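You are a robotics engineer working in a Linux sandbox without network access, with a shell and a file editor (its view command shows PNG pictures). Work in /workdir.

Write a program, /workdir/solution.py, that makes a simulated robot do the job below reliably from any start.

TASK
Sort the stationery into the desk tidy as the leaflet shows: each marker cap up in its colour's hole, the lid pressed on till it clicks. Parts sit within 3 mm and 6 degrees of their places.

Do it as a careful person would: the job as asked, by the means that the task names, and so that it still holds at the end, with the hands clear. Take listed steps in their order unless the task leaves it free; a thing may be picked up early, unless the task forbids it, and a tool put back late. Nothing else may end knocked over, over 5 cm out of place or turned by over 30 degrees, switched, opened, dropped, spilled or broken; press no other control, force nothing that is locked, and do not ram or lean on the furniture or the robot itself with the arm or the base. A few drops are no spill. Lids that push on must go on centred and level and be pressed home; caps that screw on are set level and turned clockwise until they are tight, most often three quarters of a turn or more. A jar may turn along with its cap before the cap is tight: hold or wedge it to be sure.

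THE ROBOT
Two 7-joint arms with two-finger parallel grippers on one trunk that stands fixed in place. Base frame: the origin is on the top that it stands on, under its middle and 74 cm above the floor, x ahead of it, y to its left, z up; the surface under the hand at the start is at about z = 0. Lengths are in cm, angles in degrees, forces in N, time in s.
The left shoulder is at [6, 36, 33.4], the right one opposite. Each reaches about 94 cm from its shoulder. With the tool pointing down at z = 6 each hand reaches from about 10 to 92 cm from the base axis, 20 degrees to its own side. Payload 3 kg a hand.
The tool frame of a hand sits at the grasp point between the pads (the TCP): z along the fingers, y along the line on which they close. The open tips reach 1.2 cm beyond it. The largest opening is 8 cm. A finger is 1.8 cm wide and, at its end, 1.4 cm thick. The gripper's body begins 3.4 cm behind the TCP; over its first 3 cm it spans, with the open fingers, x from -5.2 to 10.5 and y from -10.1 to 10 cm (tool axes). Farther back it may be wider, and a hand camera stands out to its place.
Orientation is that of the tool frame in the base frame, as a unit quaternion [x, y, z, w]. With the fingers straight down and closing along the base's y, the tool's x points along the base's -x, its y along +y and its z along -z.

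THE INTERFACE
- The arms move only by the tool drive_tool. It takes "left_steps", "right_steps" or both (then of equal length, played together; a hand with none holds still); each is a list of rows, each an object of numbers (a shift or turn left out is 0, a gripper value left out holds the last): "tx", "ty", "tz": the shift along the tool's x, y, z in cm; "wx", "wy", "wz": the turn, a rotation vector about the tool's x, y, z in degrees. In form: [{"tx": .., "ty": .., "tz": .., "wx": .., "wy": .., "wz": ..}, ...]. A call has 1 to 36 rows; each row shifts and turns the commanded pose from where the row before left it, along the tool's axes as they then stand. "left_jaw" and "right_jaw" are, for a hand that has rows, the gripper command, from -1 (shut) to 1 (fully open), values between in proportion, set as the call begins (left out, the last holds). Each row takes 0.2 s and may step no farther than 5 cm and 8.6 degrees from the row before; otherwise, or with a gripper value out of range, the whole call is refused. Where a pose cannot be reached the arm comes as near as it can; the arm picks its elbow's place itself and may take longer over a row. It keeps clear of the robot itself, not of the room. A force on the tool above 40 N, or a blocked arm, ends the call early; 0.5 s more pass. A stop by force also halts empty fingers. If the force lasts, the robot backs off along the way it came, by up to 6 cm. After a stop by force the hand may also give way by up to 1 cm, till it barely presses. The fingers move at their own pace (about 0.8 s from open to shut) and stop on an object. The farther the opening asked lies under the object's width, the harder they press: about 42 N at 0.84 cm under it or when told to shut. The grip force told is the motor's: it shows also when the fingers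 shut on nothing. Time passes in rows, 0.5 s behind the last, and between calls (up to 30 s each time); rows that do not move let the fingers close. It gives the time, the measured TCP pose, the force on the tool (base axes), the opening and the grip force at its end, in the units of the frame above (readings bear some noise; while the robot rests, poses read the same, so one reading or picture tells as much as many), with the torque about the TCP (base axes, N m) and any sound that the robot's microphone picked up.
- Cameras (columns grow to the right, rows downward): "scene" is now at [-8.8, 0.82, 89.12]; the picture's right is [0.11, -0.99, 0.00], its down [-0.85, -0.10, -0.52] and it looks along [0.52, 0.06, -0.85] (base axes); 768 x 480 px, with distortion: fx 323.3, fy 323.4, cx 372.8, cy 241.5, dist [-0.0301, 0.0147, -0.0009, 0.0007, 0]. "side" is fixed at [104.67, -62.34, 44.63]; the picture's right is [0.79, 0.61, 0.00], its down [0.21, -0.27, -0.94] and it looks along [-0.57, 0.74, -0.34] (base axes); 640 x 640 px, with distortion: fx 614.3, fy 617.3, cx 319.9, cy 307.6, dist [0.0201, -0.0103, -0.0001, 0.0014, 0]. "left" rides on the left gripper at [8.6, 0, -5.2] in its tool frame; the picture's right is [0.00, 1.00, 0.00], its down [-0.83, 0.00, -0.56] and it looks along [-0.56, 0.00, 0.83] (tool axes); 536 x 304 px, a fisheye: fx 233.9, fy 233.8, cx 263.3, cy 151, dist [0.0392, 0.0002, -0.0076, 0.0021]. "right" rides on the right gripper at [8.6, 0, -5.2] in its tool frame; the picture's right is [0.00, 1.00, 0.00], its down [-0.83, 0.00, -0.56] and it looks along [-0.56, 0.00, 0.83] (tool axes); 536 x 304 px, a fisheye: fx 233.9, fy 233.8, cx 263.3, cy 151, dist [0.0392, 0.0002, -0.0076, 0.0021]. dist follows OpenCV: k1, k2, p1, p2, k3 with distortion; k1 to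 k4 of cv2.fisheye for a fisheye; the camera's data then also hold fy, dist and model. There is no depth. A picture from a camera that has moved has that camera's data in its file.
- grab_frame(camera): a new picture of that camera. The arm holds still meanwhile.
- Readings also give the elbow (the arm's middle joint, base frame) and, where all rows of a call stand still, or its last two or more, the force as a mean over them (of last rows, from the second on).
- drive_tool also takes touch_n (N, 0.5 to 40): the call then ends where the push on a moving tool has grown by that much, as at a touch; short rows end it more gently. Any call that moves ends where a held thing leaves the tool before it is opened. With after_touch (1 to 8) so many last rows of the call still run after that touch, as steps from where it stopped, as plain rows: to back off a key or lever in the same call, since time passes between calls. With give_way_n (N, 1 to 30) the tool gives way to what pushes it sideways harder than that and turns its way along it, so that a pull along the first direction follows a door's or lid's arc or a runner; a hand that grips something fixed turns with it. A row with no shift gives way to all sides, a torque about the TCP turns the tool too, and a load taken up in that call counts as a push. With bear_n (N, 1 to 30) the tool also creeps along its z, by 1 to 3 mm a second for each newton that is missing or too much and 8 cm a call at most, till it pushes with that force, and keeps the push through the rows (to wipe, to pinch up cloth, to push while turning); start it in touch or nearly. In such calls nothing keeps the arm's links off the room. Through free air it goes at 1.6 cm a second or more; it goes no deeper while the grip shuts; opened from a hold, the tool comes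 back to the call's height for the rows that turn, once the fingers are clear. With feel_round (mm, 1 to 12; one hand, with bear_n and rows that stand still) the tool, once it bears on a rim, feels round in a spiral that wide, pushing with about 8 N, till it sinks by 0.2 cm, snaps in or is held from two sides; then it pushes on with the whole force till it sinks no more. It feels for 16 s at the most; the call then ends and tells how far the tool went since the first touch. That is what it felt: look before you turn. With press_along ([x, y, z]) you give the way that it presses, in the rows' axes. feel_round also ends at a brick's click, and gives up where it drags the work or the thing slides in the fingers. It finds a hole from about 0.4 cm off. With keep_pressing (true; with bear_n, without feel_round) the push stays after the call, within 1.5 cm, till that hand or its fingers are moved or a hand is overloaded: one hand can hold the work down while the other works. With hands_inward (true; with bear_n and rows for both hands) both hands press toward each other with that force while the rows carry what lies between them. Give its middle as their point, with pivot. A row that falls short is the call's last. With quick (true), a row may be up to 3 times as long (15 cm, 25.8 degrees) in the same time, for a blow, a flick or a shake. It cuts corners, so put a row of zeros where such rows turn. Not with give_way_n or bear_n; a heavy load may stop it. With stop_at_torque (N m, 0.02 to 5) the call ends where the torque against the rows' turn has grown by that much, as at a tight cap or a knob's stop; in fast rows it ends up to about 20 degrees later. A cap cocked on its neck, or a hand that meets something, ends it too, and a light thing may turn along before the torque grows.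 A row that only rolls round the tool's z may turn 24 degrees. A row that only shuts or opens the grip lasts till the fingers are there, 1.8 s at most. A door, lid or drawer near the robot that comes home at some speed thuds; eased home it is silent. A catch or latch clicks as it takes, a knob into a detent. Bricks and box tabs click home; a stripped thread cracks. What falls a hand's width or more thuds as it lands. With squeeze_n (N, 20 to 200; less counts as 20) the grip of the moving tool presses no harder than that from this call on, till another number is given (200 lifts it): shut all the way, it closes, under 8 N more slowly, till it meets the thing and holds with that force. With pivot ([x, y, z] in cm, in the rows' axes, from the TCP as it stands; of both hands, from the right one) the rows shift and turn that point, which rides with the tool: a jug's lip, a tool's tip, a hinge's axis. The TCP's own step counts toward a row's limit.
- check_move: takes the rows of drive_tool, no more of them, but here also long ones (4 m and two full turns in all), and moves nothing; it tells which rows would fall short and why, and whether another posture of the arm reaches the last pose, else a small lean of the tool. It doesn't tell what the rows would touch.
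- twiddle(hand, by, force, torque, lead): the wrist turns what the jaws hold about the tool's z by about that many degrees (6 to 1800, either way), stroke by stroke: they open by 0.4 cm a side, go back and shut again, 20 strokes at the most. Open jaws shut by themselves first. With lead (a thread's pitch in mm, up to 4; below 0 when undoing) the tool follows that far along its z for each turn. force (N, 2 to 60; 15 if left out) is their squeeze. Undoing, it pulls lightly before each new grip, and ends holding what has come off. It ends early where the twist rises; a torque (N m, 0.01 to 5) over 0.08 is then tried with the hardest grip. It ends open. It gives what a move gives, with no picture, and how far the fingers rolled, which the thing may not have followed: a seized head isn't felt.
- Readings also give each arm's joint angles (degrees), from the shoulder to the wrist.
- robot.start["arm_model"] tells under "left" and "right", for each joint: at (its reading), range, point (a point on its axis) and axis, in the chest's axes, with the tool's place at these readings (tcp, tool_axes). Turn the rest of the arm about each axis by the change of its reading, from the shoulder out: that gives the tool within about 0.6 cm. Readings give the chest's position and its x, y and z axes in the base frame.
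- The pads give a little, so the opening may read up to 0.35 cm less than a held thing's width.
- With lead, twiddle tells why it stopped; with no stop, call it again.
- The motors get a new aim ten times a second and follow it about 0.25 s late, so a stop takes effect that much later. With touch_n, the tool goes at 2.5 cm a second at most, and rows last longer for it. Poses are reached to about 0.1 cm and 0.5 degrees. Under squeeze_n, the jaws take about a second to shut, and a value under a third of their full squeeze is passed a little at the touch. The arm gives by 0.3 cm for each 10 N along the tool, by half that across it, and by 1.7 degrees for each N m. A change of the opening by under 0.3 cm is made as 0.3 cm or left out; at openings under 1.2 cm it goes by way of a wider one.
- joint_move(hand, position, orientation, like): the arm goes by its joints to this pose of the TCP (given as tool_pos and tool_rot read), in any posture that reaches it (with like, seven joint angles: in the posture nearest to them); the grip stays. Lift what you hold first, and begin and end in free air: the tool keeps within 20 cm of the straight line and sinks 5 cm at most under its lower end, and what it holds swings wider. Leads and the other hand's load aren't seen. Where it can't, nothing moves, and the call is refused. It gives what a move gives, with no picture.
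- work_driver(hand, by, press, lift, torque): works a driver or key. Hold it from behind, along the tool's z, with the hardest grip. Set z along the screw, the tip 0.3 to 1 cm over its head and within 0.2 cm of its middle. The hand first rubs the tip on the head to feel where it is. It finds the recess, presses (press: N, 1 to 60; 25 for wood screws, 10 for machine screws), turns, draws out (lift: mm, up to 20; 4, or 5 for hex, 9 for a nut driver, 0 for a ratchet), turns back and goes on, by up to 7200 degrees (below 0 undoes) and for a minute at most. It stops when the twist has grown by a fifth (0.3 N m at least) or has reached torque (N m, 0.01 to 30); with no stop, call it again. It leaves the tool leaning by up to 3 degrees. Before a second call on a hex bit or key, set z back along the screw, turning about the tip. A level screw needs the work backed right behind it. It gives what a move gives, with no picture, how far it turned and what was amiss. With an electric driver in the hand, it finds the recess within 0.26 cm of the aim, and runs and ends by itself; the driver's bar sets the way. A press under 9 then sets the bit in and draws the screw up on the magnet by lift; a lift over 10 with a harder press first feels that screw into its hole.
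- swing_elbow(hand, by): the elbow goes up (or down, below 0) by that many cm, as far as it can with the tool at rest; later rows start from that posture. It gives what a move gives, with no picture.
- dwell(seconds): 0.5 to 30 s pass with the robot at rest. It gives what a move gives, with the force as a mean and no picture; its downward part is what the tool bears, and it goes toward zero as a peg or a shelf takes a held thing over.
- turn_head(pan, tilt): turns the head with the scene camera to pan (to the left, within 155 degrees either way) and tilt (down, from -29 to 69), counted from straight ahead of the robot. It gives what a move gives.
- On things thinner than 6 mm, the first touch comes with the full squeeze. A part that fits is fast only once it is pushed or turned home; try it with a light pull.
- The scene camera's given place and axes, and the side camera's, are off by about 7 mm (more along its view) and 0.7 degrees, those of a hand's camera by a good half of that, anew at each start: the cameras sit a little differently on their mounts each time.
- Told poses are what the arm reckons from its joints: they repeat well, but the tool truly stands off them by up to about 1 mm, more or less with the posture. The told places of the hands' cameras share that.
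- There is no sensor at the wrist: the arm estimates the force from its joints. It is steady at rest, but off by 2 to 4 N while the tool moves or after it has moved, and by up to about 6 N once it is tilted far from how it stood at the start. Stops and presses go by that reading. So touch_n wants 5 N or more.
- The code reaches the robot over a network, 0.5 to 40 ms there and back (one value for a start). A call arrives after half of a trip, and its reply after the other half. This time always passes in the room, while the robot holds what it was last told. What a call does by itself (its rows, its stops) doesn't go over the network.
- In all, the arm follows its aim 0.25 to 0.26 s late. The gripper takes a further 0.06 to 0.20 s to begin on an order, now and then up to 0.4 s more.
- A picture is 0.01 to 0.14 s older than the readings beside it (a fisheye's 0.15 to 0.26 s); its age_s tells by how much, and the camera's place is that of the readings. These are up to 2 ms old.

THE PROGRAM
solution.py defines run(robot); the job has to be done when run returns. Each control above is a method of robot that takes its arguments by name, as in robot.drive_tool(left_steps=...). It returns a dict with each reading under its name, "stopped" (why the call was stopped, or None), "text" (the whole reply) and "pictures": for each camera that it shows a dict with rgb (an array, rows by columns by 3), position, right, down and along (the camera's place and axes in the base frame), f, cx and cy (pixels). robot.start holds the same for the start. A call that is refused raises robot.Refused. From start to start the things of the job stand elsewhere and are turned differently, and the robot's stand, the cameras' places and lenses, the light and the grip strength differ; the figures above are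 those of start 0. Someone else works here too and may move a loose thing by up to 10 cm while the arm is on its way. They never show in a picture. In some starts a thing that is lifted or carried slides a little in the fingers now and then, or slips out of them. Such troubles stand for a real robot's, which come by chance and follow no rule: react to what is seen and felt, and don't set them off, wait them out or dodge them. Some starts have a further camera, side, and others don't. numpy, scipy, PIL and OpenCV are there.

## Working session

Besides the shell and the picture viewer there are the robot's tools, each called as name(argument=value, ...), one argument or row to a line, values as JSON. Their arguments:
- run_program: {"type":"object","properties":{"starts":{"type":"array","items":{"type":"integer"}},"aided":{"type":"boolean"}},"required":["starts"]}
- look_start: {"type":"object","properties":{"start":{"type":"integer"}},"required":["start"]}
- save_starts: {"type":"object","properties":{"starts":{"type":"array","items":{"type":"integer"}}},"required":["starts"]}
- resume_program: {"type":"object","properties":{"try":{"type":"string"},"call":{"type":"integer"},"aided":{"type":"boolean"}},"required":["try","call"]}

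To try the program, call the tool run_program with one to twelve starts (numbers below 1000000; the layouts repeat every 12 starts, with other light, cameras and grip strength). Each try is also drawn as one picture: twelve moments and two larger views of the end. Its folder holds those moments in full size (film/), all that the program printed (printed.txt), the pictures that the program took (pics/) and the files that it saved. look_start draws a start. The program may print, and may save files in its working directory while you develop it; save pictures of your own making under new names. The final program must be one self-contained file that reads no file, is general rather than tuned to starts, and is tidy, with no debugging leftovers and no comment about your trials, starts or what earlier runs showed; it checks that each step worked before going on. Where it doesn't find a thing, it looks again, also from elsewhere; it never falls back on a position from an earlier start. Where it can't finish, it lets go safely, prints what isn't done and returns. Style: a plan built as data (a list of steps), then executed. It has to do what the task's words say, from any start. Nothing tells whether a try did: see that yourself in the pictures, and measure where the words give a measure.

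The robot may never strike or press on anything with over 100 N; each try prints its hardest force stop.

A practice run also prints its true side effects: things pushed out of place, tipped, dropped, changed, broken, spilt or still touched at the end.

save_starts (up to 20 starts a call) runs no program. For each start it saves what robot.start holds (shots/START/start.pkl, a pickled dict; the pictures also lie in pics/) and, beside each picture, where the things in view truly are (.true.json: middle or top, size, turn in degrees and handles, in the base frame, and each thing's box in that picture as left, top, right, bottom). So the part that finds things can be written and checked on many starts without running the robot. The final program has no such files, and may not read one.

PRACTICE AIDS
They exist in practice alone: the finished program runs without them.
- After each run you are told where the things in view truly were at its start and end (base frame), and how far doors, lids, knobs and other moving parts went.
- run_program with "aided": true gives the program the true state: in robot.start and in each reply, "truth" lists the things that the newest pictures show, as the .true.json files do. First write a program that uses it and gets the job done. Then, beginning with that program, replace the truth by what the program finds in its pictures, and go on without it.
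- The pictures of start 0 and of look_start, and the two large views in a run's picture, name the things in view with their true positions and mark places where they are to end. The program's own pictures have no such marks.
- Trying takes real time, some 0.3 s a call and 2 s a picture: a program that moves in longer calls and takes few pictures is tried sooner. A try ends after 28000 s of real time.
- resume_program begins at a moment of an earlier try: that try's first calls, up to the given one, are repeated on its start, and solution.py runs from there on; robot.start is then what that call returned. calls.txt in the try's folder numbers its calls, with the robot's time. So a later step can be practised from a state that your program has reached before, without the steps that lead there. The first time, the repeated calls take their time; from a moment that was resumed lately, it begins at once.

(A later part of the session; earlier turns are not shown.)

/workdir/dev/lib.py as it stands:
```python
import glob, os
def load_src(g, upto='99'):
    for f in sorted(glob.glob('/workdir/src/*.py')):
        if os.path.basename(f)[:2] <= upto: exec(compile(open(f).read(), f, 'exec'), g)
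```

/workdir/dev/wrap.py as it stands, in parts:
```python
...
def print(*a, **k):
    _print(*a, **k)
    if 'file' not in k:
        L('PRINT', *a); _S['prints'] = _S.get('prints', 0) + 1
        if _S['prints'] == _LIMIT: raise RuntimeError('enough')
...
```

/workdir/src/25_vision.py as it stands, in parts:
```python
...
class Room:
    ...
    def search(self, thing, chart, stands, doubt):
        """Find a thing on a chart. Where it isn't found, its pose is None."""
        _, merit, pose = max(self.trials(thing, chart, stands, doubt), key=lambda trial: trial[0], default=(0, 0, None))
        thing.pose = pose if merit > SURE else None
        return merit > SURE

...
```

```bash
cd /workdir && cat src/30_chain.py src/35_hand.py src/40_plan.py; cat dev/wrap.py dev/st.py dev/t22.py dev/sub.py
```

```text
# ---------------------------------------------------------------- the arms


class Chain:
    """The kinematics of one arm."""

    EASY = np.array([0.0, 15.0, 0.0, 105.0, 0.0, 70.0, -45.0])
    STIFFNESS = np.array([0.4, 0.3, 1.0, 0.1, 0.5, 0.3, 0.05])

    def __init__(self, model, chest, sign):
        self.zero, self.plate = np.array(model["at"], float), -9.0 * sign
        self.low, self.high = np.array(model["range"], float).T
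        self.points = apply(chest, model["point"])
        self.axes = unit(model["axis"]) @ chest[:3, :3].T
        self.tool = chest @ frame(Rotation.from_matrix(np.transpose(model["tool_axes"])).as_matrix(), model["tcp"])
        self.postures = {}

    def links(self, joints):
        """How each link has moved from where it stood in the model."""
        T, moved = np.eye(4), []
        for point, axis, angle in zip(self.points, self.axes, np.radians(joints - self.zero)):
            R = cv2.Rodrigues(axis * angle)[0]
            T = T @ frame(R, point - R @ point)
            moved.append(T)
        return np.array(moved)

    def pose(self, joints):
        return self.links(joints)[-1] @ self.tool

    def margin(self, joints):
        return np.minimum(joints - self.low, self.high - joints).min()

    def solve(self, goal, joints, rounds=60):
        """Easy joint angles for a pose of the tool, found from the given ones; None if there are none."""
        for count in range(rounds):
            links = self.links(joints)
            now = links[-1] @ self.tool
            miss = np.r_[(goal[:3, 3] - now[:3, 3]) / 30, cv2.Rodrigues(goal[:3, :3] @ now[:3, :3].T)[0].ravel()]
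            axes = np.einsum("kij,kj->ki", links[:, :3, :3], self.axes)
            points = np.einsum("kij,kj->ki", links[:, :3, :3], self.points) + links[:, :3, 3]
            J = np.c_[np.cross(axes, now[:3, 3] - points) / 30, axes].T
            over = np.maximum(joints - self.high + 25, 0) + np.minimum(joints - self.low - 25, 0)
            pull = -np.radians(self.STIFFNESS * (joints - self.EASY) + 8 * over)
            softness = 1 / (self.STIFFNESS + 8 * (over != 0) + 0.5)
            back = softness[:, None] * J.T @ np.linalg.inv(J * softness @ J.T + 1e-4 * np.eye(6))
            drift = softness * pull - back @ J @ (softness * pull) if count < rounds - 6 else 0 * pull
            if np.abs(miss).max() < 2e-3 and np.abs(drift).max() < 0.01:
                return joints
            step = np.degrees(back @ miss + drift)
            joints = np.clip(joints + step / max(1, np.abs(step).max() / 20), self.low + 2, self.high - 2)
        return None

    def effort(self, joints):
        """How awkward a posture is: far from the easy one, near a joint's end, stretched, or reaching across the trunk."""
        strain = max(0, 15 - self.margin(joints)) / 3 + max(0, 40 - joints[3]) / 3 + max(0, abs(joints[0]) - 42) / 2.5
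        return (self.STIFFNESS * (joints - self.EASY) ** 2).sum() / 1000 + strain

    def posture(self, goal):
        """The easiest joint angles for a pose of the tool; None if it is out of reach."""
        key = goal.round(1).tobytes()
        if key not in self.postures:
            found = [self.solve(goal, np.array([0, 15, 0, 105, roll, 70, spin], float))
                     for roll, spin in ((0, -45), (0, 60), (0, -150), (80, 0), (-80, -45))]
            self.postures[key] = min((joints for joints in found if joints is not None), key=self.effort, default=None)
        return self.postures[key]

    def limbs(self, joints):
        """Points along the thick upper arm, the forearm, the plate at its inner side, and the wrist."""
        links = self.links(joints)
        shoulder, elbow, wrist, flange = (apply(links[k], self.points[k]) for k in (1, 3, 5, 6))
        plate = wrist + self.plate * links[5, :3, :3] @ self.axes[5]
        return np.vstack([np.linspace(shoulder, elbow, 6)[3:] - 3 * Z, np.linspace(elbow, wrist, 6),
                          np.linspace(plate, (elbow + wrist) / 2, 4), np.linspace(wrist, flange, 3)])
class Trouble(Exception):
    """Something went otherwise than meant; the step looks again and starts over."""


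class Hand:
    """One arm with its gripper and its camera."""

    TOUCH = 6

    def __init__(self, robot, side):
        self.robot, self.side, self.sign = robot, side, 1 if side == "left" else -1
        chest = frame(np.transpose(robot.start["chest axes"]), robot.start["chest position"])
        self.chain = Chain(robot.start["arm_model"][side], chest, self.sign)
        self.mount, self.load, self.grasp, self.clicked = np.eye(4), None, None, False
        self.fingers = Thing("fingers", FINGERS, self, np.eye(4))
        self.read(robot.start)
        self.lens = inverse(self.pose) @ View(robot.start["pictures"][side], self).told

    def read(self, reply):
        self.pose = frame(Rotation.from_quat(reply[self.side + "_tool_rot"]).as_matrix(), reply[self.side + "_tool_pos"])
        self.joints = np.array(reply[self.side + "_joint angles"], float)
        self.opening = reply[self.side + "_opening"]

    def call(self, control, **arguments):
        """Use one of the robot's controls. True if it ended at a touch that was asked for."""
        try:
            reply = control(**arguments)
        except self.robot.Refused as refusal:
            raise Trouble(refusal) from None
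        self.read(reply)
        heard = [line for line in reply["text"].splitlines() if line.startswith("heard")]
        self.clicked |= any("snap" in line or "click" in line for line in heard)
        if reply["stopped"] and "as much as was asked" not in reply["stopped"]:
            raise Trouble(reply["stopped"])
        return bool(reply["stopped"])

    def nudge(self, twist):
        self.mount = self.mount @ from_twist(twist)

    def picture(self, drift=shift()):
        return View(self.robot.grab_frame(camera=self.side)["pictures"][self.side], self, drift)

    def drive(self, poses, step=3.0, rest=1, opening=None, **options):
        """Go through poses in straight pieces. True if it ended at a touch that was asked for."""
        rows, at = [], self.pose
        for pose in poses:
            distance, angle = gap(at, pose)
            count = int(max(1, np.ceil(distance / step), np.ceil(angle / 8)))
            for ahead in [blend(at, pose, (k + 1) / count) for k in range(count)]:
                twist, at = to_twist(inverse(at) @ ahead), ahead
                rows.append(dict(zip(("tx", "ty", "tz", "wx", "wy", "wz"), [*twist[:3].tolist(), *np.degrees(twist[3:]).tolist()])))
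        rows += [{"tx": 0.0}] * rest
        if opening is not None:
            options[self.side + "_jaw"] = float(np.clip(opening / 4 - 1, -1, 1))
        return any(self.call(self.robot.drive_tool, **{self.side + "_steps": rows[first:first + 36]}, **options)
                   for first in range(0, len(rows), 36))

    def settle(self, pose):
        for _ in range(5):
            distance, angle = gap(self.pose, pose)
            if distance < 0.04 and angle < 0.3:
                return
            self.drive([pose if angle > 0.3 else frame(self.pose[:3, :3], pose[:3, 3])], step=1.5, rest=2)
        if distance > 0.3 or angle > 1.5:
            raise Trouble("the arm doesn't get to its pose")

    def feel(self, pose, step=0.25):
        """Go slowly toward a pose; True if something was touched on the way."""
        return self.drive([pose], step, rest=2, touch_n=self.TOUCH)

    def jaws(self, opening):
        """Open or shut the fingers; they press hardest on a thin wall, which would else swing in them."""
        squeeze = 40 if self.grasp and 0 < self.grasp.width < 0.25 else 25
        self.drive([], rest=8 if opening == 0 else 6, opening=opening, squeeze_n=squeeze)

    def holds(self):
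        """Whether the fingers stand as far apart as the grasp is wide."""
        return abs(self.opening - self.grasp.width) < np.clip(self.grasp.width / 3, 0.12, 0.4)

    def drop(self):
        """Note that the load is no longer held."""
        thing, self.load = self.load, None
        thing.pose, thing.hand = self.pose @ thing.grip, None

    def back_off(self, opening):
        self.jaws(opening)
        self.drive([self.pose @ shift(z=-2.5)], 0.8, rest=0)
        self.drive([self.pose @ shift(z=-4.5)], 2.0, rest=2)

    def repose(self, pose, joints):
        """Take another posture, high in free air."""
        orientation = Rotation.from_matrix(pose[:3, :3]).as_quat().tolist()
        self.call(self.robot.joint_move, hand=self.side, position=pose[:3, 3].tolist(), orientation=orientation, like=joints.tolist())

    def press(self):
        """Push along the fingers, harder and harder, till something clicks."""
        for force in (20, 30):
            if not self.clicked:
                self.drive([], rest=12, bear_n=force)
        if not self.clicked:
            self.drive([self.pose @ shift(z=1.3)], 0.05, touch_n=36)
        return self.clicked

    def aim(self, point, yaw, pitch, distance):
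        """The pose of the tool that has a point in the middle of the picture."""
        camera = turn(Z, yaw) @ DOWN @ turn(Y, pitch) @ self.lens
        return shift(*(np.asarray(point) - distance * camera[:3, 2] - camera[:3, 3])) @ camera @ inverse(self.lens)
# ---------------------------------------------------------------- the plan


@dataclass(frozen=True, eq=False)
class Grasp:
    pose: np.ndarray     # of the tool, in the thing's frame
    width: float = 0.0   # of the thing between the pads; with none, the shut fingertips are laid on it to slide it
    wide: float = 0.0    # the opening on the way in
    loose: float = 0.0   # the opening that lets go
    cost: float = 0.0
    direct: bool = True  # whether the thing may be set in so, without going to the other hand


@dataclass(frozen=True, eq=False)
class Step:
    stage: int           # steps of one stage may be done in any order
    thing: str
    parent: str          # what it goes into
    place: np.ndarray    # its pose in the parent's frame
    grasps: list
    entries: list        # the ways in that are tried in turn, each a list of poses in the frame of its place
    depth: float         # how far it has to be raised to be clear of what stands round its place
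    fall: float = 0.0    # from how high it may be let go where the hand can't follow it down
    snug: bool = True    # whether its place holds it where it belongs once it is down
    press: bool = False  # whether it is pressed till it clicks
    wary: bool = False   # whether it is looked at from three sides before it is taken
    sights: tuple = (shift(z=-4),)  # from where, in the tool's frame, the hand sees the place past what it holds
    weights: tuple = (1, 1, 1)  # how much an error along each axis counts: less where walls hold it and hide its ends
    recheck: int = 0     # a stage whose things are looked at again after this one


def from_above(places, yaws, *widths, cost=0.0):
    """Grasps with the tool pointing down; at a yaw of 0 it closes along the thing's y."""
    return [Grasp(shift(*place) @ turn(Z, yaw) @ DOWN, *widths, cost=cost + (place is not places[0])) for place in places for yaw in yaws]


def on_face(out, places, yaws):
    """The shut fingertips on the side of a thing that lies flat, to drag it."""
    return [Grasp(turn(Z, yaw) @ shift(out, *place) @ turn(Y, -90) @ turn(Z, roll), cost=2.0 * (place is not places[0]))
            for place in places for yaw in yaws for roll in QUARTERS]


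def all_round(name, places, yaws, *widths, axis=Y, backs=(0, 0.5, 1), tilt=50):
    """Grasps for a fallen thing, from any side and closing along an axis; those up to a tilt from its top can set it in."""
    shape, grasps = SHAPES[name], []
    for place, angle, flip, back in itertools.product(places, np.arange(0, 360, 22.5), (0, 180), backs):
        pose = shift(*place) @ turning(Y, axis) @ turn(Y, angle) @ turn(Z, flip) @ shift(z=-back)
        if all(apart((shape.boxes, shape.hull), hand_body(widths[1]), pose @ shift(z=-out)) > 0.15 for out in (0, 0.3, 0.6, 2, 4)):
            cost = 15 + 1.5 * back + 0.2 * np.linalg.norm(place - shape.middle) + abs(np.sin(np.radians(2 * angle)))
            grasps += [Grasp(turn(Z, yaw) @ pose, *widths, cost, lean(pose @ DOWN) < tilt) for yaw in yaws]
    return grasps


def straight(*offsets):
    """Ways in that go straight down, each this far beside the middle of the place."""
    return [[shift(*offset)] for offset in offsets]


def corner_first(half_x, half_y, depth, corners, beside=0.0):
    """Ways in on which one corner dips in with room to spare and slides out to the walls; then the thing is levelled."""
    ways = []
    for a, b in corners:
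        corner = shift(a * half_x, b * half_y)
        tilt = corner @ turn(Y, 20 * a / half_x) @ turn(X, -20 * b / half_y) @ inverse(corner)
        stops = (-0.3, depth + 0.5, tilt), (-0.3, depth - 0.4, tilt), (0.17, depth - 0.4, tilt), (0.17, depth - 0.4, shift()), (0.07, 0, shift())
        ways.append([shift(beside + a * out, b * out, z) @ pose for out, z, pose in stops])
    return ways


def tail_first(*offsets):
    """Ways in for a marker that may hang askew: its tail goes in beside the middle, then the hole sets it upright."""
    return [[shift(*offset, 9.6), shift(*offset, 7.5), shift(z=6), shift()] for offset in offsets]


def either_side(y, z):
    return shift(0, y, z), shift(0, -y, z)


HALF, QUARTERS, SPINS = (0, 180), (0, 90, 180, 270), np.arange(0, 360, 22.5)
POT = ([grasp for y in (3.63, -3.63) for grasp in from_above([(0, y, 8.0)], HALF, 0.3, 2.6, 1.6)]
       + [grasp for x in (3.63, -3.63) for grasp in from_above([(x, 0, 8.0)], (90, 270), 0.3, 2.6, 1.6)]
       + from_above([(0, 0, 8.0)], QUARTERS, 7.6, 8, 8, cost=4)
       + all_round("pot", [(x, 3.63, 8.3) for x in (0, 1, -1)], QUARTERS, 0.3, 2.6, 1.6)
       + all_round("pot", [(0, 0, 1), (2.7, 0, 3)], QUARTERS, 7.55, 8, 8, tilt=0))
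GRID = (from_above([(0, 0, 3.95)], QUARTERS, 0.93, 3, 2.5) + all_round("grid", [(0, 0, 3.9)], (0, 90), 0.93, 3, 2.5)
        + all_round("grid", [(0, 0, 0.7), (2.4, 0, 0.7)], QUARTERS, 6.5, 7.8, 7.5, tilt=0))
MARKER = ([Grasp(turn(Z, spin) @ frame(np.transpose([Z, X, Y]), (0, -0.4, 11.35)), 1.65, 3.2, 2.2) for spin in SPINS]
          + from_above([(0, 0, 12.9)], SPINS[::2], 1.65, 2.4, 2.2, cost=4) + on_face(2.05, [(0, 6.75), (0, 3), (0, 10.5)], SPINS)
          + all_round("red marker", [(0, 0, 11.35), (0, 0, 12.6)], SPINS[:8], 1.65, 2.4, 2.2, backs=(0.4, 0.75), tilt=95)
          + all_round("red marker", [(0, 0, z) for z in (1, 3, 5, 7, 9)], SPINS[:8], 1.65, 2.4, 2.2, backs=(0.4, 0.75), tilt=0))
CASE = ([grasp for y in (4.475, -4.475) for grasp in from_above([(0, y, 3.5)], HALF, 0.28, 2.4, 1.4)]
        + all_round("case", [(0, 4.475, 3.7)], HALF, 0.28, 2.4, 1.4)
        + all_round("case", [(0, 3.8, 2.3)], HALF, 4.6, 6, 5.6, axis=Z, tilt=0))
DIVIDER = (from_above([(0, 0, 3.5)], (90, 270), 0.2, 1.9, 1.3) + on_face(1.3, [(0, 1.95), (0, 0.8), (0, 3.1), (3, 1.95), (-3, 1.95)], HALF)
           + all_round("first divider", [(0, y, 3.3) for y in (0, 1.5, 2.8)], HALF, 0.2, 1.9, 1.3, axis=X, backs=(0.2, 0.6))
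           + all_round("first divider", [(0, 3.3, 1.95)], HALF, 3.9, 5, 5, axis=Z, backs=(0.5, 1.05), tilt=0))
MEMO = (from_above([(0, 0, 2.05), (0, 1.8, 2.05), (0, -1.8, 2.05)], (90, 270), 5.05, 6.4, 6)
        + from_above([(0, 0, 2.05)], HALF, 7.55, 8, 8, cost=3) + from_above([(0, 0, 2.9)], QUARTERS)
        + all_round("first memo block", [(0, 0, 1), (0, 2.6, 1)], HALF, 5.05, 6, 6, axis=X, backs=(0.5, 1))
        + all_round("first memo block", [(1.8, 2, 0.85), (1.8, -2, 0.85)], HALF, 1.7, 3, 3, axis=Z, backs=[0], tilt=0))
CLIP = (from_above([(0, -2.5, 1.5)], (90, 270), 4.05, 5.4, 5) + from_above([(0, 0, 1.2)], HALF, 7.0, 8, 8, cost=3)
        + from_above([(0, 0.9, 1.75)], HALF) + all_round("pink clip", [(0, -2.5, 0.8)], [0], 4.05, 5, 5, axis=X, backs=(0.5, 0.9)))
LID = from_above([(0, 0, 2.55)], HALF, 1.36, 3.2, 3) + all_round("lid", [(0, 0, 2.3)], [0], 1.36, 3.2, 3)

ROUND = straight((0, 0), (0, 0), (0, 0.2), (0, -0.2), (0.2, 0), (-0.2, 0), *(np.multiply(SIGNS, 0.2)))
INTO_HOLE = ROUND[:2] + tail_first((0, 0.35), (0, -0.35), (0.3, 0), (-0.3, 0), (0, 0.7), (0, -0.7))
INTO_SLOT = straight((0, 0)) + [way for count, beside in enumerate((0, 0.12, -0.12, 0, 0.25, -0.25))
                                for way in corner_first(1, 4.25, 4.2, [(0, (-1) ** count)], beside)]

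PLAN = [
    Step(1, "pot", "base", shift(-11.8, 0, 1.0), POT, corner_first(3.75, 3.75, 0.8, SIGNS), depth=0.8),
    Step(2, "grid", "pot", shift(z=6.8), GRID, ROUND, depth=2.2, snug=False),
    *(Step(3, colour + " marker", "grid", shift(*HOLES[colour], -6.4), MARKER, INTO_HOLE, depth=13.6,
           sights=(shift(z=-10) @ turn(Y, -30),), recheck=3) for colour in ("green", "blue", "red", "black")),
    Step(4, "case", "base", shift(5.2, 0, 1.0), CASE, corner_first(10.2, 4.6, 0.8, SIGNS), depth=0.8, wary=True,
         sights=either_side(7, -4)),
    *(Step(5, name, "case", shift(x, 0, 0.4), DIVIDER, INTO_SLOT, depth=4.2, fall=2.8, wary=True, weights=(1, 0.3, 1))
      for name, x in (("first divider", -3.76), ("second divider", 3.76))),
    Step(6, "first memo block", "case", shift(z=0.4), MEMO, ROUND, depth=4.2, fall=4.3, snug=False),
    Step(7, "second memo block", "case", shift(z=2.1), MEMO, ROUND, depth=2.5, fall=4.0, snug=False),
    Step(8, "pink clip", "case", shift(-6.9, 0, 0.4), CLIP, straight((0, -0.15), (0, 0)), depth=4.2, fall=4.8, snug=False),
    Step(8, "green clip", "case", shift(6.9, 0, 0.4), CLIP, ROUND, depth=4.2, fall=4.8, snug=False),
    Step(9, "lid", "case", shift(z=3.8), LID, ROUND, depth=0.8, press=True, sights=either_side(9, -4), recheck=3),
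]

# Where each hand's camera looks at first: x, y from the middle of that hand's half, yaw, pitch, distance.
SURVEY = [(57, 15, 0, 30, 34), (57, 0, 0, 30, 34), (57, -13, 0, 24, 34), (52, -10, 60, 10, 26),
          (51, -6, -85, 28, 25), (36, -12, -170, 0, 30), (46, 6, -170, 0, 28)]
HALVES = {"left": 33.0, "right": -7.0}


# ======================================================================== practice log
import time as _time, pickle as _pickle, traceback as _tb
np.set_printoptions(precision=2, suppress=True, linewidth=220)
_log = open('log.txt', 'w'); _S = dict(truth={}, t=0, calls=0, pic=0, all={})
def L(*a): print('%4d %6.1f' % (_S['calls'], _S['t']), *a, file=_log, flush=True)
def _fmt(T): return 'None' if T is None else '%s y%.1f l%.1f' % (T[:3, 3].round(2), heading(T), lean(T))
_NAMES = {'bamboo base':'base','mesh pot':'pot','marker grid':'grid','frosted case':'case','frosted lid':'lid','slotted block':'holder','big pink clip':'pink clip','big green clip':'green clip','memo block':'block','divider':'divider'}
def _truth(thing):
    c = [t for t in _S['truth'] if (_NAMES.get(t['name'], t['name'].replace(' flipchart', '')) in (thing.name, thing.name.split()[-1]))]
    if not c or (thing.pose is None and not thing.hand): return ''
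    P = thing.hand.pose @ thing.grip if thing.hand else thing.pose
    m = apply(P, thing.shape.middle - ([0, 0, .3] if 'clip' in thing.name else 0))
    t = min(c, key=lambda t: np.linalg.norm(m - t['centre'])); per = 360 / thing.shape.turns if 'marker' not in thing.name else 360
    return 'TRUE d%s dy%.1f tilt%s' % ((m - t['centre']).round(2), (heading(P) - t['yaw'] + per / 2) % per - per / 2, t['tilt'])
class _Robot:
    def __init__(s, r): s.r = r; s.start = r.start; s.Refused = r.Refused
    def __getattr__(s, n):
        def f(**k):
            r = getattr(s.r, n)(**k); _S['calls'] += 1; _S['t'] = r.get('time', _S['t'])
            if n == 'grab_frame' and 'truth' in r: _S['truth'] = r['truth']
            if n == 'joint_move': L('   joint_move', k['hand'], np.array(k['like']))
            heard = [l for l in r['text'].split('\n') if l.startswith('heard')]
            if r.get('stopped') or heard:
                h = 'left' if 'left_steps' in k or k.get('hand') == 'left' else 'right'
                L('   stop', 'touch' if 'asked' in (r.get('stopped') or '') else (r.get('stopped') or '')[:160], heard, r.get(h + '_tool_pos'), r.get(h + '_wrist_force'), r.get(h + '_opening'), r.get(h + '_joint angles') if 'asked' not in (r.get('stopped') or 'asked') else '')
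            return r
        return f
def _wrap(cls, name, after=None, before=None):
    f = getattr(cls, name)
    def g(s, *a, **k):
        if before: before(s, *a, **k)
        r = f(s, *a, **k)
        if after: after(s, r, *a, **k)
        return r
    setattr(cls, name, g)
def _overlay(room, v, name, things=None):
    im = cv2.resize(np.clip(v.image * 1.15, 0, 255).astype(np.uint8)[..., ::-1], None, fx=1.5, fy=1.5, interpolation=cv2.INTER_CUBIC)
    for s in room.sights([v], things or room.known(), 3):
        for p, m, t in zip(s.pixel, *s.misses()):
            q = np.rint((p + .5) * 1.5 - .5).astype(int); im[q[1]:q[1] + 2, q[0]:q[0] + 2] = (0, 255, 0) if t > .3 and abs(m) < 1.2 else (0, 255, 255) if t > .3 else (0, 0, 255)
    cv2.imwrite('o%03d_%s.jpg' % (_S['calls'], name.replace(' ', '')), im)
_states = []
def _pic(s, r, *a):
    _S['view'] = r; room = _S['job'].room
    _states.append(dict(call=_S['calls'], side=s.side, opening=s.opening, mount=s.mount, tool=s.pose, truth=_S['truth'], step=_S.get('step'),
        things={n: (t.pose, t.hand and t.hand.side, t.grip, t.first_grip, t.parent and t.parent.name) for n, t in room.things.items()}))
_wrap(Hand, 'picture', _pic)
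_wrap(Hand, 'jaws', lambda s, r, o: L('   jaws', o, s.opening, s.pose[:3, 3]))
def _tr(s, r, t, *a): _S['trials'] = [(round(float(x[0]), 2), round(float(x[1]), 2)) for x in r]
_wrap(Room, 'trials', _tr)
_wrap(Room, 'search', lambda s, r, t, *a, **k: L('  search', t.name, r, _fmt(t.pose), _S['trials'][:6], _truth(t)))
_wrap(Room, 'hunt', lambda s, r, t, *a, **k: L('  hunt', t.name, [(apply(p, h.middle).round(1), round(lean(p))) for p, h in r], sorted(_S['trials'])[::-1][:1]))
_wrap(Job, 'confirm', lambda s, r, t, c: (L('  confirm', t.name, r, _fmt(t.pose), _truth(t)), _overlay(s.room, _S['view'], 'confirm' + t.name)))
_wrap(Job, 'hand_over', lambda s, r, st: L(' handed over', s.busy.side, s.busy.grasp.pose[:3, 3], s.busy.grasp.pose[:3, 2], s.busy.pose[:3, 3]), lambda s, st: L(' hand over'))
_wrap(Job, 'slide', lambda s, r, st, h, t: L(' slid', _fmt(s.room[st.thing].pose)))
_D = [1, 1, 1, 57, 57, 57]
_wrap(Room, 'survey', lambda s, r, a, b: ([L('mount', v.hand.side, to_twist(v.hand.mount) * _D) for v in (a[0], a[-1])], [L('  found', t.name, _fmt(t.pose), '' if t.pose is None else round(s.merit(t, a + b), 2), _truth(t)) for t in s.things.values()]))
_wrap(Job, 'choose', lambda s, r, st, *a: L(' choose', st.thing, r[0].side, st.grasps.index(r[1]), r[1].pose[:3, 3], r[1].width, 'tilt %.0f' % (180 - lean(s.room[st.thing].pose @ r[1].pose)), r[0].chain.posture(s.room[st.thing].pose @ r[1].pose).round()))
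_wrap(Job, 'route', lambda s, r, h, g: _S.update(route=r))
_wrap(Job, 'travel', lambda s, r, h, g: L('   travel', h.side, g[:3, 3], 'via %.0f' % _S['route'][0][-1][2, 3], h.joints.round().astype(int), 'dev %d' % np.abs(h.joints - h.chain.posture(g)).max(), 'elbow %.1f' % s.room.elbow_room(h.chain.limbs(h.joints))))
_wrap(Job, 'approach', lambda s, r, st, *a: (L(' approach', _fmt(s.room[st.thing].pose), to_twist(_S['view'].offset) * _D, _truth(s.room[st.thing])), _overlay(s.room, _S['view'], 'pre' + st.thing)))
def _lu(s, dr, st, hand, *a):
    t = hand.load; p = s.room[st.parent]; r = _S['view']; at = shift(*t.pose[:3, 3]) if 0 else shift(*p.middle); _states[-1].update(drift=dr, fitted=t.grip)
    L('  line_up grip', to_twist(t.grip @ hand.grasp.pose) * _D, np.round(s.room.support(t, [r]), 2), _truth(t), '| parent', np.round(s.room.support(p, [r]), 2), _truth(p), 'drift', to_twist(inverse(at) @ dr @ at) * _D); _overlay(s.room, r, 'hover' + st.thing)
_wrap(Job, 'line_up', _lu)
_wrap(Job, 'lower', lambda s, r, st, h, tool, height: L('  lower', r, 'entry', len(tool), 'height %.2f' % height, h.pose[:3, 3] - tool[-1][:3, 3]))
_wrap(Job, 'error', lambda s, r, st: _S.update(err=r))
def _ins(s, r, st, views, *a):
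    t = s.room[st.thing]; L(' seated', st.thing, r, len(views), np.round(_S['err'], 2), to_twist(inverse(min(s.seats(st), key=lambda p: gap(p, t.pose)[1])) @ t.pose) * _D, np.round(s.room.support(t, views), 2), _truth(t))
    if views: _overlay(s.room, views[-1], 'done' + st.thing)
_wrap(Job, 'seated', _ins)
_wrap(Job, 'do', before=lambda s, st: (L('=====', st.thing), _S.update(step=st.thing)))
_print = print; _LIMIT = 8
def print(*a, **k):
    _print(*a, **k)
    if 'file' not in k:
        L('PRINT', *a); _S['prints'] = _S.get('prints', 0) + 1
        if _S['prints'] == _LIMIT: raise RuntimeError('enough')
def run(robot):
    t0 = _time.process_time()
    try: _S['job'] = Job(_Robot(robot)); _S['job'].run()
    except Exception: L(_tb.format_exc()); _print(_tb.format_exc()[-700:])
    _pickle.dump(_states, open('states.pkl', 'wb'))
    L('cpu', _time.process_time() - t0)
exec(open('/workdir/dev/off.py').read())
class Run:
    def __init__(s,run):
        s.run='/workdir/runs/'+run; s.states=pickle.load(open(s.run+'/states.pkl','rb'))
        s.files=[f for f in sorted(glob.glob(s.run+'/pics/*.png'),key=lambda f:int(os.path.basename(f).split('_')[0])) if '/000_' not in f]
        assert len(s.files)==len(s.states),(len(s.files),len(s.states))
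        s.hs=hands()
    def view(s,k,mount=None):
        st=s.states[k]; h=s.hs[st['side']]; h.mount=st['mount'] if mount is None else mount
        v=mkview(s.files[k],s.hs,st['opening']); v.tool=st['tool']; h.pose=st['tool']; return v
    def room(s,k):
        room=Room()
        for n,(pose,side,grip,first,parent) in s.states[k]['things'].items():
            t=room[n]; t.pose=pose; t.hand=side and s.hs[side]; t.grip=grip; t.first_grip=first; t.parent=parent and room[parent]
        return room
    def at(s,call): return min(range(len(s.states)),key=lambda k:abs(s.states[k]['call']-call))
    def survey(s):
        n=sum(st['things']['base'][0] is None for st in s.states); mounts={st['side']:st['mount'] for st in s.states[n:]}
        return [s.view(k,mounts.get(s.states[k]['side'])) for k in range(n)], s.room(n)
def crop(room,v,t,at=None,half=50,S=5,things=None):
    c=v.project(apply(t.seen_from(v),[t.shape.middle if at is None else at]))[0].astype(int); B=half+200
    im=cv2.copyMakeBorder(v.rgb[...,::-1],B,B,B,B,0)[c[1]+200:c[1]+200+2*half,c[0]+200:c[0]+200+2*half]
    im=cv2.resize(im,None,fx=S,fy=S,interpolation=cv2.INTER_CUBIC); im=np.clip(im*1.4,0,255).astype(np.uint8)
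    for s in room.sights([v],things or [t],3):
        for p,m,tt in zip(s.pixel,*s.misses()):
            q=np.rint((p-c+half+.5)*S-.5).astype(int); cv2.circle(im,tuple(q.tolist()),2,(0,255,0) if tt>.3 and abs(m)<1 else (0,255,255) if tt>.3 else (255,0,255),-1)
    return im
def tile(ims,cols,out='/tmp/m.jpg'):
    while len(ims)%cols: ims.append(np.zeros_like(ims[0]))
    cv2.imwrite(out,np.vstack([np.hstack(ims[i:i+cols]) for i in range(0,len(ims),cols)]))
exec(open('/workdir/dev/fake.py').read())
def job_at(run,call):
    states=pickle.load(open('/workdir/runs/%s/states.pkl'%run,'rb')); st=min(states,key=lambda s:abs(s['call']-call))
    j=Job(R())
    for n,(pose,side,grip,first,parent) in st['things'].items():
        t=j.room[n]; t.pose=pose; t.parent=parent and j.room[parent]
    return j
if __name__=='__main__':
    j=job_at('018_start154',76); st=PLAN[0]; t=j.room['pot']; print(t.pose)
    for k,g in enumerate(st.grasps):
        tool=t.pose@g.pose
        room=min(j.room.clearance(tool@shift(z=-b),g.wide,skip=[t]) for b in (0,2,4.5,7))
        print(k,'room %.1f'%room,[(h.side,round(j.effort(h,tool),1),None if h.chain.posture(tool) is None else h.chain.posture(tool).round().astype(int).tolist(),round(min([w[0] for w in j.ways_in(st,h,g,inverse(g.pose))],default=99),1)) for h in j.hands])
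    h=j.hands[0]; goal=t.pose@st.grasps[0].pose@BACK; f=h.chain.posture(goal); print(f)
    for z in np.arange(goal[2,3],48,2.5): print(z,h.chain.solve(shift(z=z-goal[2,3])@goal,f))
def sub(f,*pairs):
    f='/workdir/'+f; s=open(f).read()
    for a,b in zip(pairs[::2],pairs[1::2]):
        assert s.count(a)==1,(f,a,s.count(a))
        s=s.replace(a,b)
    open(f,'w').write(s)
def between(f,a,b,new):
    f='/workdir/'+f; s=open(f).read(); i=s.index(a); j=s.index(b,i) if b else len(s)
    open(f,'w').write(s[:i]+new+s[j:])
```

```bash
cd /workdir && ls runs | tail -20; grep -n "===== case" -A60 runs/024_start188/log.txt | cut -c1-260 | head -110
```

```text
022_start166
022_start167
023_start157
023_start161
023_start165
023_start167
023_start168
023_start170
024_start180
024_start181
024_start182
024_start183
024_start184
024_start185
024_start186
024_start187
024_start188
024_start189
024_start190
024_start191
156: 346  608.1 ===== case
157- 349  618.4    travel right [ 57. -45.  32.] via 32 [  0  -5  -9 126  -1  59  -9] dev 6 elbow 26.3
158- 352  623.7    travel left [47.78 36.81 14.69] via 32 [ -6   8   4 137  -1  57   0] dev 4 elbow 12.4
159- 353  626.0    jaws 8 8.0 [47.78 36.78 14.63]
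160- 357  631.1    travel left [46.17 35.09 14.69] via 15 [ -2   0   8 150 -32  42 -47] dev 6 elbow 11.9
161- 361  636.4    travel left [44.19 36.38 14.69] via 15 [-10  -6  -2 163 -74   3 -98] dev 1 elbow 9.6
162- 362  636.4  choose case left 0 [0.   4.47 3.5 ] 0.28 tilt 0 [ -4.  16.  -2. 154.   4.  10.  -9.]
163- 365  644.6    travel left [45.79 41.39 11.42] via 15 [ -7   2   0 156   0  22  -6] dev 1 elbow 9.4
164- 366  647.7    jaws 2.4 2.41 [45.86 41.35 11.4 ]
165- 367  647.7   search case True [45.89 36.84  0.93] y2.0 l0.0 [(1.38, 0.69), (1.33, 0.69), (0.96, 0.45), (0.91, 0.43)] TRUE d[-5.62 -0.66  0.03] dy0.0 tilt0
166- 367  647.7  approach [45.89 36.84  0.93] y2.0 l0.0 [0. 0. 0. 0. 0. 0.] TRUE d[-5.62 -0.66  0.03] dy0.0 tilt0
167- 371  656.4    jaws 0 0.29 [45.76 41.34  4.46]
168- 376  664.5    travel left [44.01 17.2  11.19] via 11 [  6   6  19 152  -5  22 -60] dev 12 elbow 8.9
169- 377  664.5   line_up grip [-0.   -0.03  0.01  0.15 -0.11 -0.04] [ 0.7   0.82 29.  ] TRUE d[-0.05  5.62 -0.14] dy0.2 tilt2 | parent [  0.99   0.93 102.  ] TRUE d[-0.01  0.01 -0.03] dy0.2 tilt0 drift [-0.13 -0.04  0.01 -0.07  0.1   0.03]
170- 380  668.0   line_up grip [ 0.   -0.04 -0.01  0.07 -0.12  0.09] [ 0.76  0.55 36.  ] TRUE d[-0.09  5.65 -1.73] dy-0.1 tilt18 | parent [ 0.89  0.9  26.  ] TRUE d[-0.01  0.01 -0.03] dy0.2 tilt0 drift [-0.19 -0.04  0.02 -0.08  0.11 -0.18]
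171- 384  673.3    stop touch [] [51.01, 17.32, 6.49] [-0.3, -0.3, -1.3] 0.29 
172- 384  673.3   lower False entry 5 height 0.00 [0.04 0.21 1.11]
173- 388  677.8    travel left [44.05 17.18 11.14] via 11 [  5   6  20 152  -6  22 -59] dev 13 elbow 8.8
174- 389  677.8   line_up grip [-0.19 -0.02 -0.37  0.19  0.24 -0.02] [ 0.68  0.7  25.  ] TRUE d[-0.13  5.47 -1.51] dy0.7 tilt19 | parent [  0.99   0.93 101.  ] TRUE d[-0.01  0.01 -0.03] dy0.2 tilt0 drift [-0.13 -0.04 -0.02 -0.03  0.11 -0.01]
175- 395  684.6   line_up grip [  0.59  -0.03  -0.2   -0.66 -15.87   0.33] [ 0.62  0.55 26.  ] TRUE d[-0.07  5.93 -1.65] dy-0.5 tilt19 | parent [ 0.15  0.87 10.  ] TRUE d[ 0.09  0.01 -0.03] dy-0.8 tilt0 drift [-0.13 -0.04 -0.02 -0.03  0.11 -0.01]
176- 404  698.6    stop touch [] [50.79, 16.62, 5.68] [-2.5, 0.9, 0.0] 0.29 
177- 404  698.6   lower False entry 5 height 0.00 [-0.08  0.01  0.68]
178- 408  704.2    travel left [44.1  15.54 10.72] via 16 [ 20  10  11 143 -25  38 -37] dev 3 elbow 4.4
179- 409  704.2   line_up grip [  0.1   -0.04   0.03   0.33 -16.12  -0.01] [ 0.53  0.61 37.  ] TRUE d[-0.14  5.74 -0.24] dy0.6 tilt3 | parent [  0.98   0.93 100.  ] TRUE d[ 0.09  0.01 -0.03] dy-0.8 tilt0 drift [-0.28  0.03  0.01 -0.14  0.21  0.39]
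180- 415  711.1   line_up grip [  0.19  -0.03  -0.15  -0.46 -15.74   0.27] [ 0.68  0.49 29.  ] TRUE d[-0.11  5.78 -0.13] dy0.1 tilt3 | parent [ 0.84  0.9  10.  ] TRUE d[ 0.09  0.01 -0.03] dy-0.8 tilt0 drift [-0.28  0.03  0.01 -0.14  0.21  0.39]
181- 424  723.4    stop touch [] [50.92, 17.31, 5.65] [-2.5, 0.9, -0.6] 0.29 
182- 424  723.4   lower False entry 5 height 0.00 [0.1  0.08 0.48]
183- 428  729.0    travel left [44.08 15.93 10.86] via 16 [ 18   9  12 144 -26  38 -37] dev 5 elbow 4.9
184- 429  729.0   line_up grip [ -0.04  -0.02   0.     0.24 -15.83  -0.1 ] [ 0.63  0.6  29.  ] TRUE d[-0.1   5.59 -0.29] dy-0.3 tilt3 | parent [  0.98   0.93 122.  ] TRUE d[ 0.09  0.01 -0.03] dy-0.8 tilt0 drift [-0.26  0.06  0.01 -0.1   0.19  0.37]
185- 432  732.5   line_up grip [ -0.11   0.01  -0.07  -0.12 -15.58   0.27] [ 0.74  0.52 39.  ] TRUE d[-0.07  5.54 -0.3 ] dy-0.7 tilt3 | parent [ 0.99  0.9  24.  ] TRUE d[ 0.09  0.01 -0.03] dy-0.8 tilt0 drift [-0.26  0.02  0.01 -0.12  0.19  0.46]
186- 441  746.2    stop touch [] [50.59, 17.6, 5.63] [-1.0, -0.2, -1.7] 0.29 
187- 441  746.2   lower True entry 5 height 0.00 [-0.07  0.12  0.29]
188- 442  748.1    jaws 1.4 1.39 [50.59 17.6   5.63]
189- 447  757.0    travel left [49.03 17.11 15.03] via 15 [ 14  14   7 128   7  59  16] dev 0 elbow 10.6
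190- 448  759.3    jaws 8 7.97 [48.97 17.11 15.05]
191- 452  764.6    travel left [46.89 14.76 15.03] via 15 [ 19  10  14 134 -23  54 -31] dev 5 elbow 5.4
192- 456  770.1    travel left [44.21 16.46 15.03] via 15 [ 14  -2  11 155 -54  18 -84] dev 3 elbow 6.8
193- 457  770.1  seated case False 3 [0.07 1.45] [-0.06  0.03  0.    0.02 -0.01 -1.44] [  0.47   0.71 261.  ] TRUE d[-0.12  5.35 -0.53] dy-0.9 tilt3
194- 457  770.1 PRINT case: not in its place
195- 457  770.1   hunt case [(array([46.1, 11.9,  4.8]), 3), (array([46.1, 15.4,  4.6]), 3), (array([46.7, 11.7,  6.8]), 158)] [(1.6, 0.89)]
196- 460  808.3    travel left [47.95 11.8  16.31] via 16 [ 16  14  11 125   8  61  22] dev 2 elbow 7.1
197- 464  813.6    travel left [46.34 10.08 16.31] via 16 [ 20  12  17 128 -22  59 -28] dev 8 elbow 4.0
198- 468  819.2    travel left [44.36 11.37 16.31] via 16 [ 16   0  17 150 -48  24 -84] dev 7 elbow 6.2
199- 469  819.2   confirm case True [46.12 11.8   2.53] y90.6 l3.0 TRUE d[-0.09  0.02  0.13] dy-0.4 tilt3
200- 472  827.6    travel left [47.95 11.82 16.3 ] via 16 [ 15  14  12 125   8  61  22] dev 3 elbow 7.1
201- 476  832.9    travel left [46.33 10.1  16.3 ] via 16 [ 19  12  18 128 -22  59 -28] dev 9 elbow 3.9
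202- 480  838.5    travel left [44.36 11.39 16.3 ] via 16 [ 15   0  18 150 -48  24 -84] dev 8 elbow 6.3
203- 481  838.5  choose case left 3 [ 0.   -4.47  3.5 ] 0.28 tilt 3 [ 19.  23.   8. 136.  -2.  20. -61.]
204- 484  844.1    travel left [50.57 12.39 13.02] via 16 [ 10  13  16 138  -2  29 -61] dev 8 elbow 6.0
205- 485  847.2    jaws 2.4 2.38 [50.57 12.45 13.02]
206- 486  847.2   search case True [46.11 11.83  2.53] y90.6 l3.0 [(1.67, 0.92), (1.62, 0.93), (1.28, 0.61), (1.33, 0.73)] TRUE d[-0.1   0.05  0.13] dy-0.4 tilt3
207- 486  847.2  approach [46.11 11.83  2.53] y90.6 l3.0 [0. 0. 0. 0. 0. 0.] TRUE d[-0.1   0.05  0.13] dy-0.4 tilt3
208- 494  860.3    jaws 0 0.29 [50.57 12.08  6.01]
209- 499  868.1    travel left [43.51 17.12 11.15] via 22 [  8   5  18 153  -4  22 -58] dev 10 elbow 8.8
210- 500  868.1   line_up grip [-0.   -0.04  0.08  0.05  0.06 -0.01] [ 1.    0.82 29.  ] TRUE d[-0.03  0.07 -0.04] dy-0.2 tilt0 | parent [  0.98   0.93 105.  ] TRUE d[ 0.01 -0.01 -0.03] dy0.6 tilt0 drift [-0.12 -0.01 -0.02  0.08  0.08 -0.24]
211- 506  875.0   line_up grip [ 0.   -0.03 -0.04  0.05 -0.06 -0.06] [ 0.97  0.96 28.  ] TRUE d[-0.03  0.08  0.16] dy0.2 tilt0 | parent [ 0.86  0.87 10.  ] TRUE d[ 0.01 -0.01 -0.03] dy0.6 tilt0 drift [-0.12 -0.01 -0.02  0.08  0.08 -0.24]
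212- 513  886.6    stop touch [] [50.31, 17.36, 5.48] [-1.6, 0.1, -1.2] 0.29 
213- 513  886.6   lower True entry 5 height 0.00 [-0.08  0.02  0.16]
214- 514  888.5    jaws 1.4 1.39 [50.31 17.36  5.48]
215- 519  898.5    travel left [48.52 17.09 15.03] via 15 [ 10  13  11 128   6  59  18] dev 5 elbow 10.5
216- 520  900.8    jaws 8 8.0 [48.47 17.14 15.  ]
```

```bash
cd /workdir && cat dev/off.py | head -60; cat > dev/lu.py <<'E'
import glob,re,sys,numpy as np,collections
rows=collections.defaultdict(list)
for f in sorted(glob.glob('/workdir/runs/0*/log.txt')):
    run=f.split('/')[-2]
    if run[:3] not in sys.argv[1].split(','): continue
    step=None
    for l in open(f):
        if '=====' in l: step=l.split('=====')[1].strip()
        m=re.search(r'^\s*(\d+).*line_up grip \[(.*?)\] \[(.*?)\] TRUE d\[(.*?)\] dy(\S+) tilt(\d+)',l)
        if m:
            g,s,d=[np.array(m.group(k).split(),float) for k in (2,3,4)]
            rows[step.split()[-1]].append((run,int(m.group(1)),g,s,d,float(m.group(5)),int(m.group(6))))
for k,r in rows.items():
    e=np.array([x[3][0] for x in r]); bad=np.array([np.linalg.norm(x[4])>.6 for x in r])
    print(k,len(r),'good pct',np.percentile(e[~bad],[0,1,5,25,50]).round(2),'count',np.percentile([x[3][2] for x in r],[0,5,50]),'nbad',bad.sum())
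    if len(sys.argv)>2 and k in sys.argv[2:]:
      for x in r:
        if np.linalg.norm(x[4])>.6 or np.abs(x[2][[0,2]]).max()>.5 or abs(x[2][4])>3: print('   ',*x)
E
python3 dev/lu.py 019,020,021,022,023,024
```

```text
import sys,glob,json,pickle,time,os
sys.path.insert(0,'/workdir/dev')
from lib import load_src
load_src(globals(),'29')
np.set_printoptions(precision=2,suppress=True,linewidth=200)
MOUNT0=frame(Rotation.from_matrix(np.array([[0,1,0],[-.8268,0,-.5625],[-.5625,0,.8268]]).T).as_matrix(),[8.63,0,-5.22])
class H:
    def __init__(s,side): s.side=side; s.mount=np.eye(4); s.opening=8; s.fingers=Thing('fingers',FINGERS,s,np.eye(4))
    def nudge(s,t): s.mount=s.mount@from_twist(t)
def mkview(f,hands,opening=8):
    d=json.load(open(f[:-4]+'.json')); d['rgb']=cv2.imread(f)[...,::-1].copy(); h=hands[f.split('_')[-1][:-4]]
    h.pose=frame(Rotation.from_matrix(np.transpose([d['right'],d['down'],d['along']])).as_matrix(),d['position'])@inverse(MOUNT0); h.opening=opening
    v=View(d,h); v.f=f; v.rgb=d['rgb']; return v
def hands(): return dict(left=H('left'),right=H('right'))
def truth_poses(T):
    out={}; n={'memo':0,'div':0}
    for t in T:
        nm=t['name']; c=np.array(t['centre'],float); P=shift(*c)@turn(Z,t['yaw'])
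        if 'flipchart' in nm: out[nm.split()[0]+' marker']=shift(c[0],c[1],.9)@turn(Z,t['yaw'])@SHAPES['red marker'].rests[0]; continue
        k={'bamboo base':'base','mesh pot':'pot','marker grid':'grid','frosted case':'case','frosted lid':'lid','slotted block':'holder','big pink clip':'pink clip','big green clip':'green clip'}.get(nm)
        if nm=='memo block': k=('first','second')[n['memo']]+' memo block'; n['memo']+=1
        if nm=='divider': k=('first','second')[n['div']]+' divider'; n['div']+=1
        if k is None: continue
        P[2,3]=1.4 if 'divider' in k else .9; out[k]=P
    return out
def draw(room,views,out,scale=1.5,cols=3,things=None):
    ims=[]
    for v in views:
        im=cv2.resize(v.rgb[...,::-1],None,fx=scale,fy=scale,interpolation=cv2.INTER_CUBIC)
        im=np.clip(im*(150/np.percentile(im,85)),0,255).astype(np.uint8)
        for s in room.sights([v],things or room.known(),3):
            m,t=s.misses()
            for p,mm,tt in zip(s.pixel,m,t):
                c=(0,255,0) if tt>.3 and abs(mm)<1 else (0,255,255) if tt>.3 else (0,0,255)
                q=np.rint((p+.5)*scale-.5).astype(int); im[q[1]:q[1]+2,q[0]:q[0]+2]=c
        cv2.putText(im,os.path.basename(v.f),(4,14),0,.5,(0,255,255),1); ims.append(im)
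    while len(ims)%cols: ims.append(np.zeros_like(ims[0]))
    cv2.imwrite(out,np.vstack([np.hstack(ims[i:i+cols]) for i in range(0,len(ims),cols)]))
def survey_views(run,hs):
    return [mkview(f,hs) for f in sorted(glob.glob(run+'/pics/*.png')) if ('left' in f or 'right' in f) and '/000_' not in f]
pot 66 good pct [0.63 0.64 0.68 0.78 0.81] count [ 67.  87. 114.] nbad 4
grid 36 good pct [0.81 0.81 0.82 0.88 0.9 ] count [144.   146.25 153.  ] nbad 0
marker 128 good pct [0.79 0.81 0.84 0.9  0.93] count [13.  15.7 31.5] nbad 1
case 58 good pct [0.68 0.69 0.73 0.9  0.96] count [15.   18.55 25.  ] nbad 8
block 62 good pct [0.51 0.51 0.76 0.88 0.93] count [56. 57. 58.] nbad 0
clip 58 good pct [0.65 0.66 0.7  0.76 0.8 ] count [42. 42. 44.] nbad 0
lid 32 good pct [0.82 0.83 0.86 0.9  0.94] count [38.   39.55 41.  ] nbad 0
divider 76 good pct [0.8  0.8  0.81 0.9  0.96] count [ 5.  5. 24.] nbad 14
```

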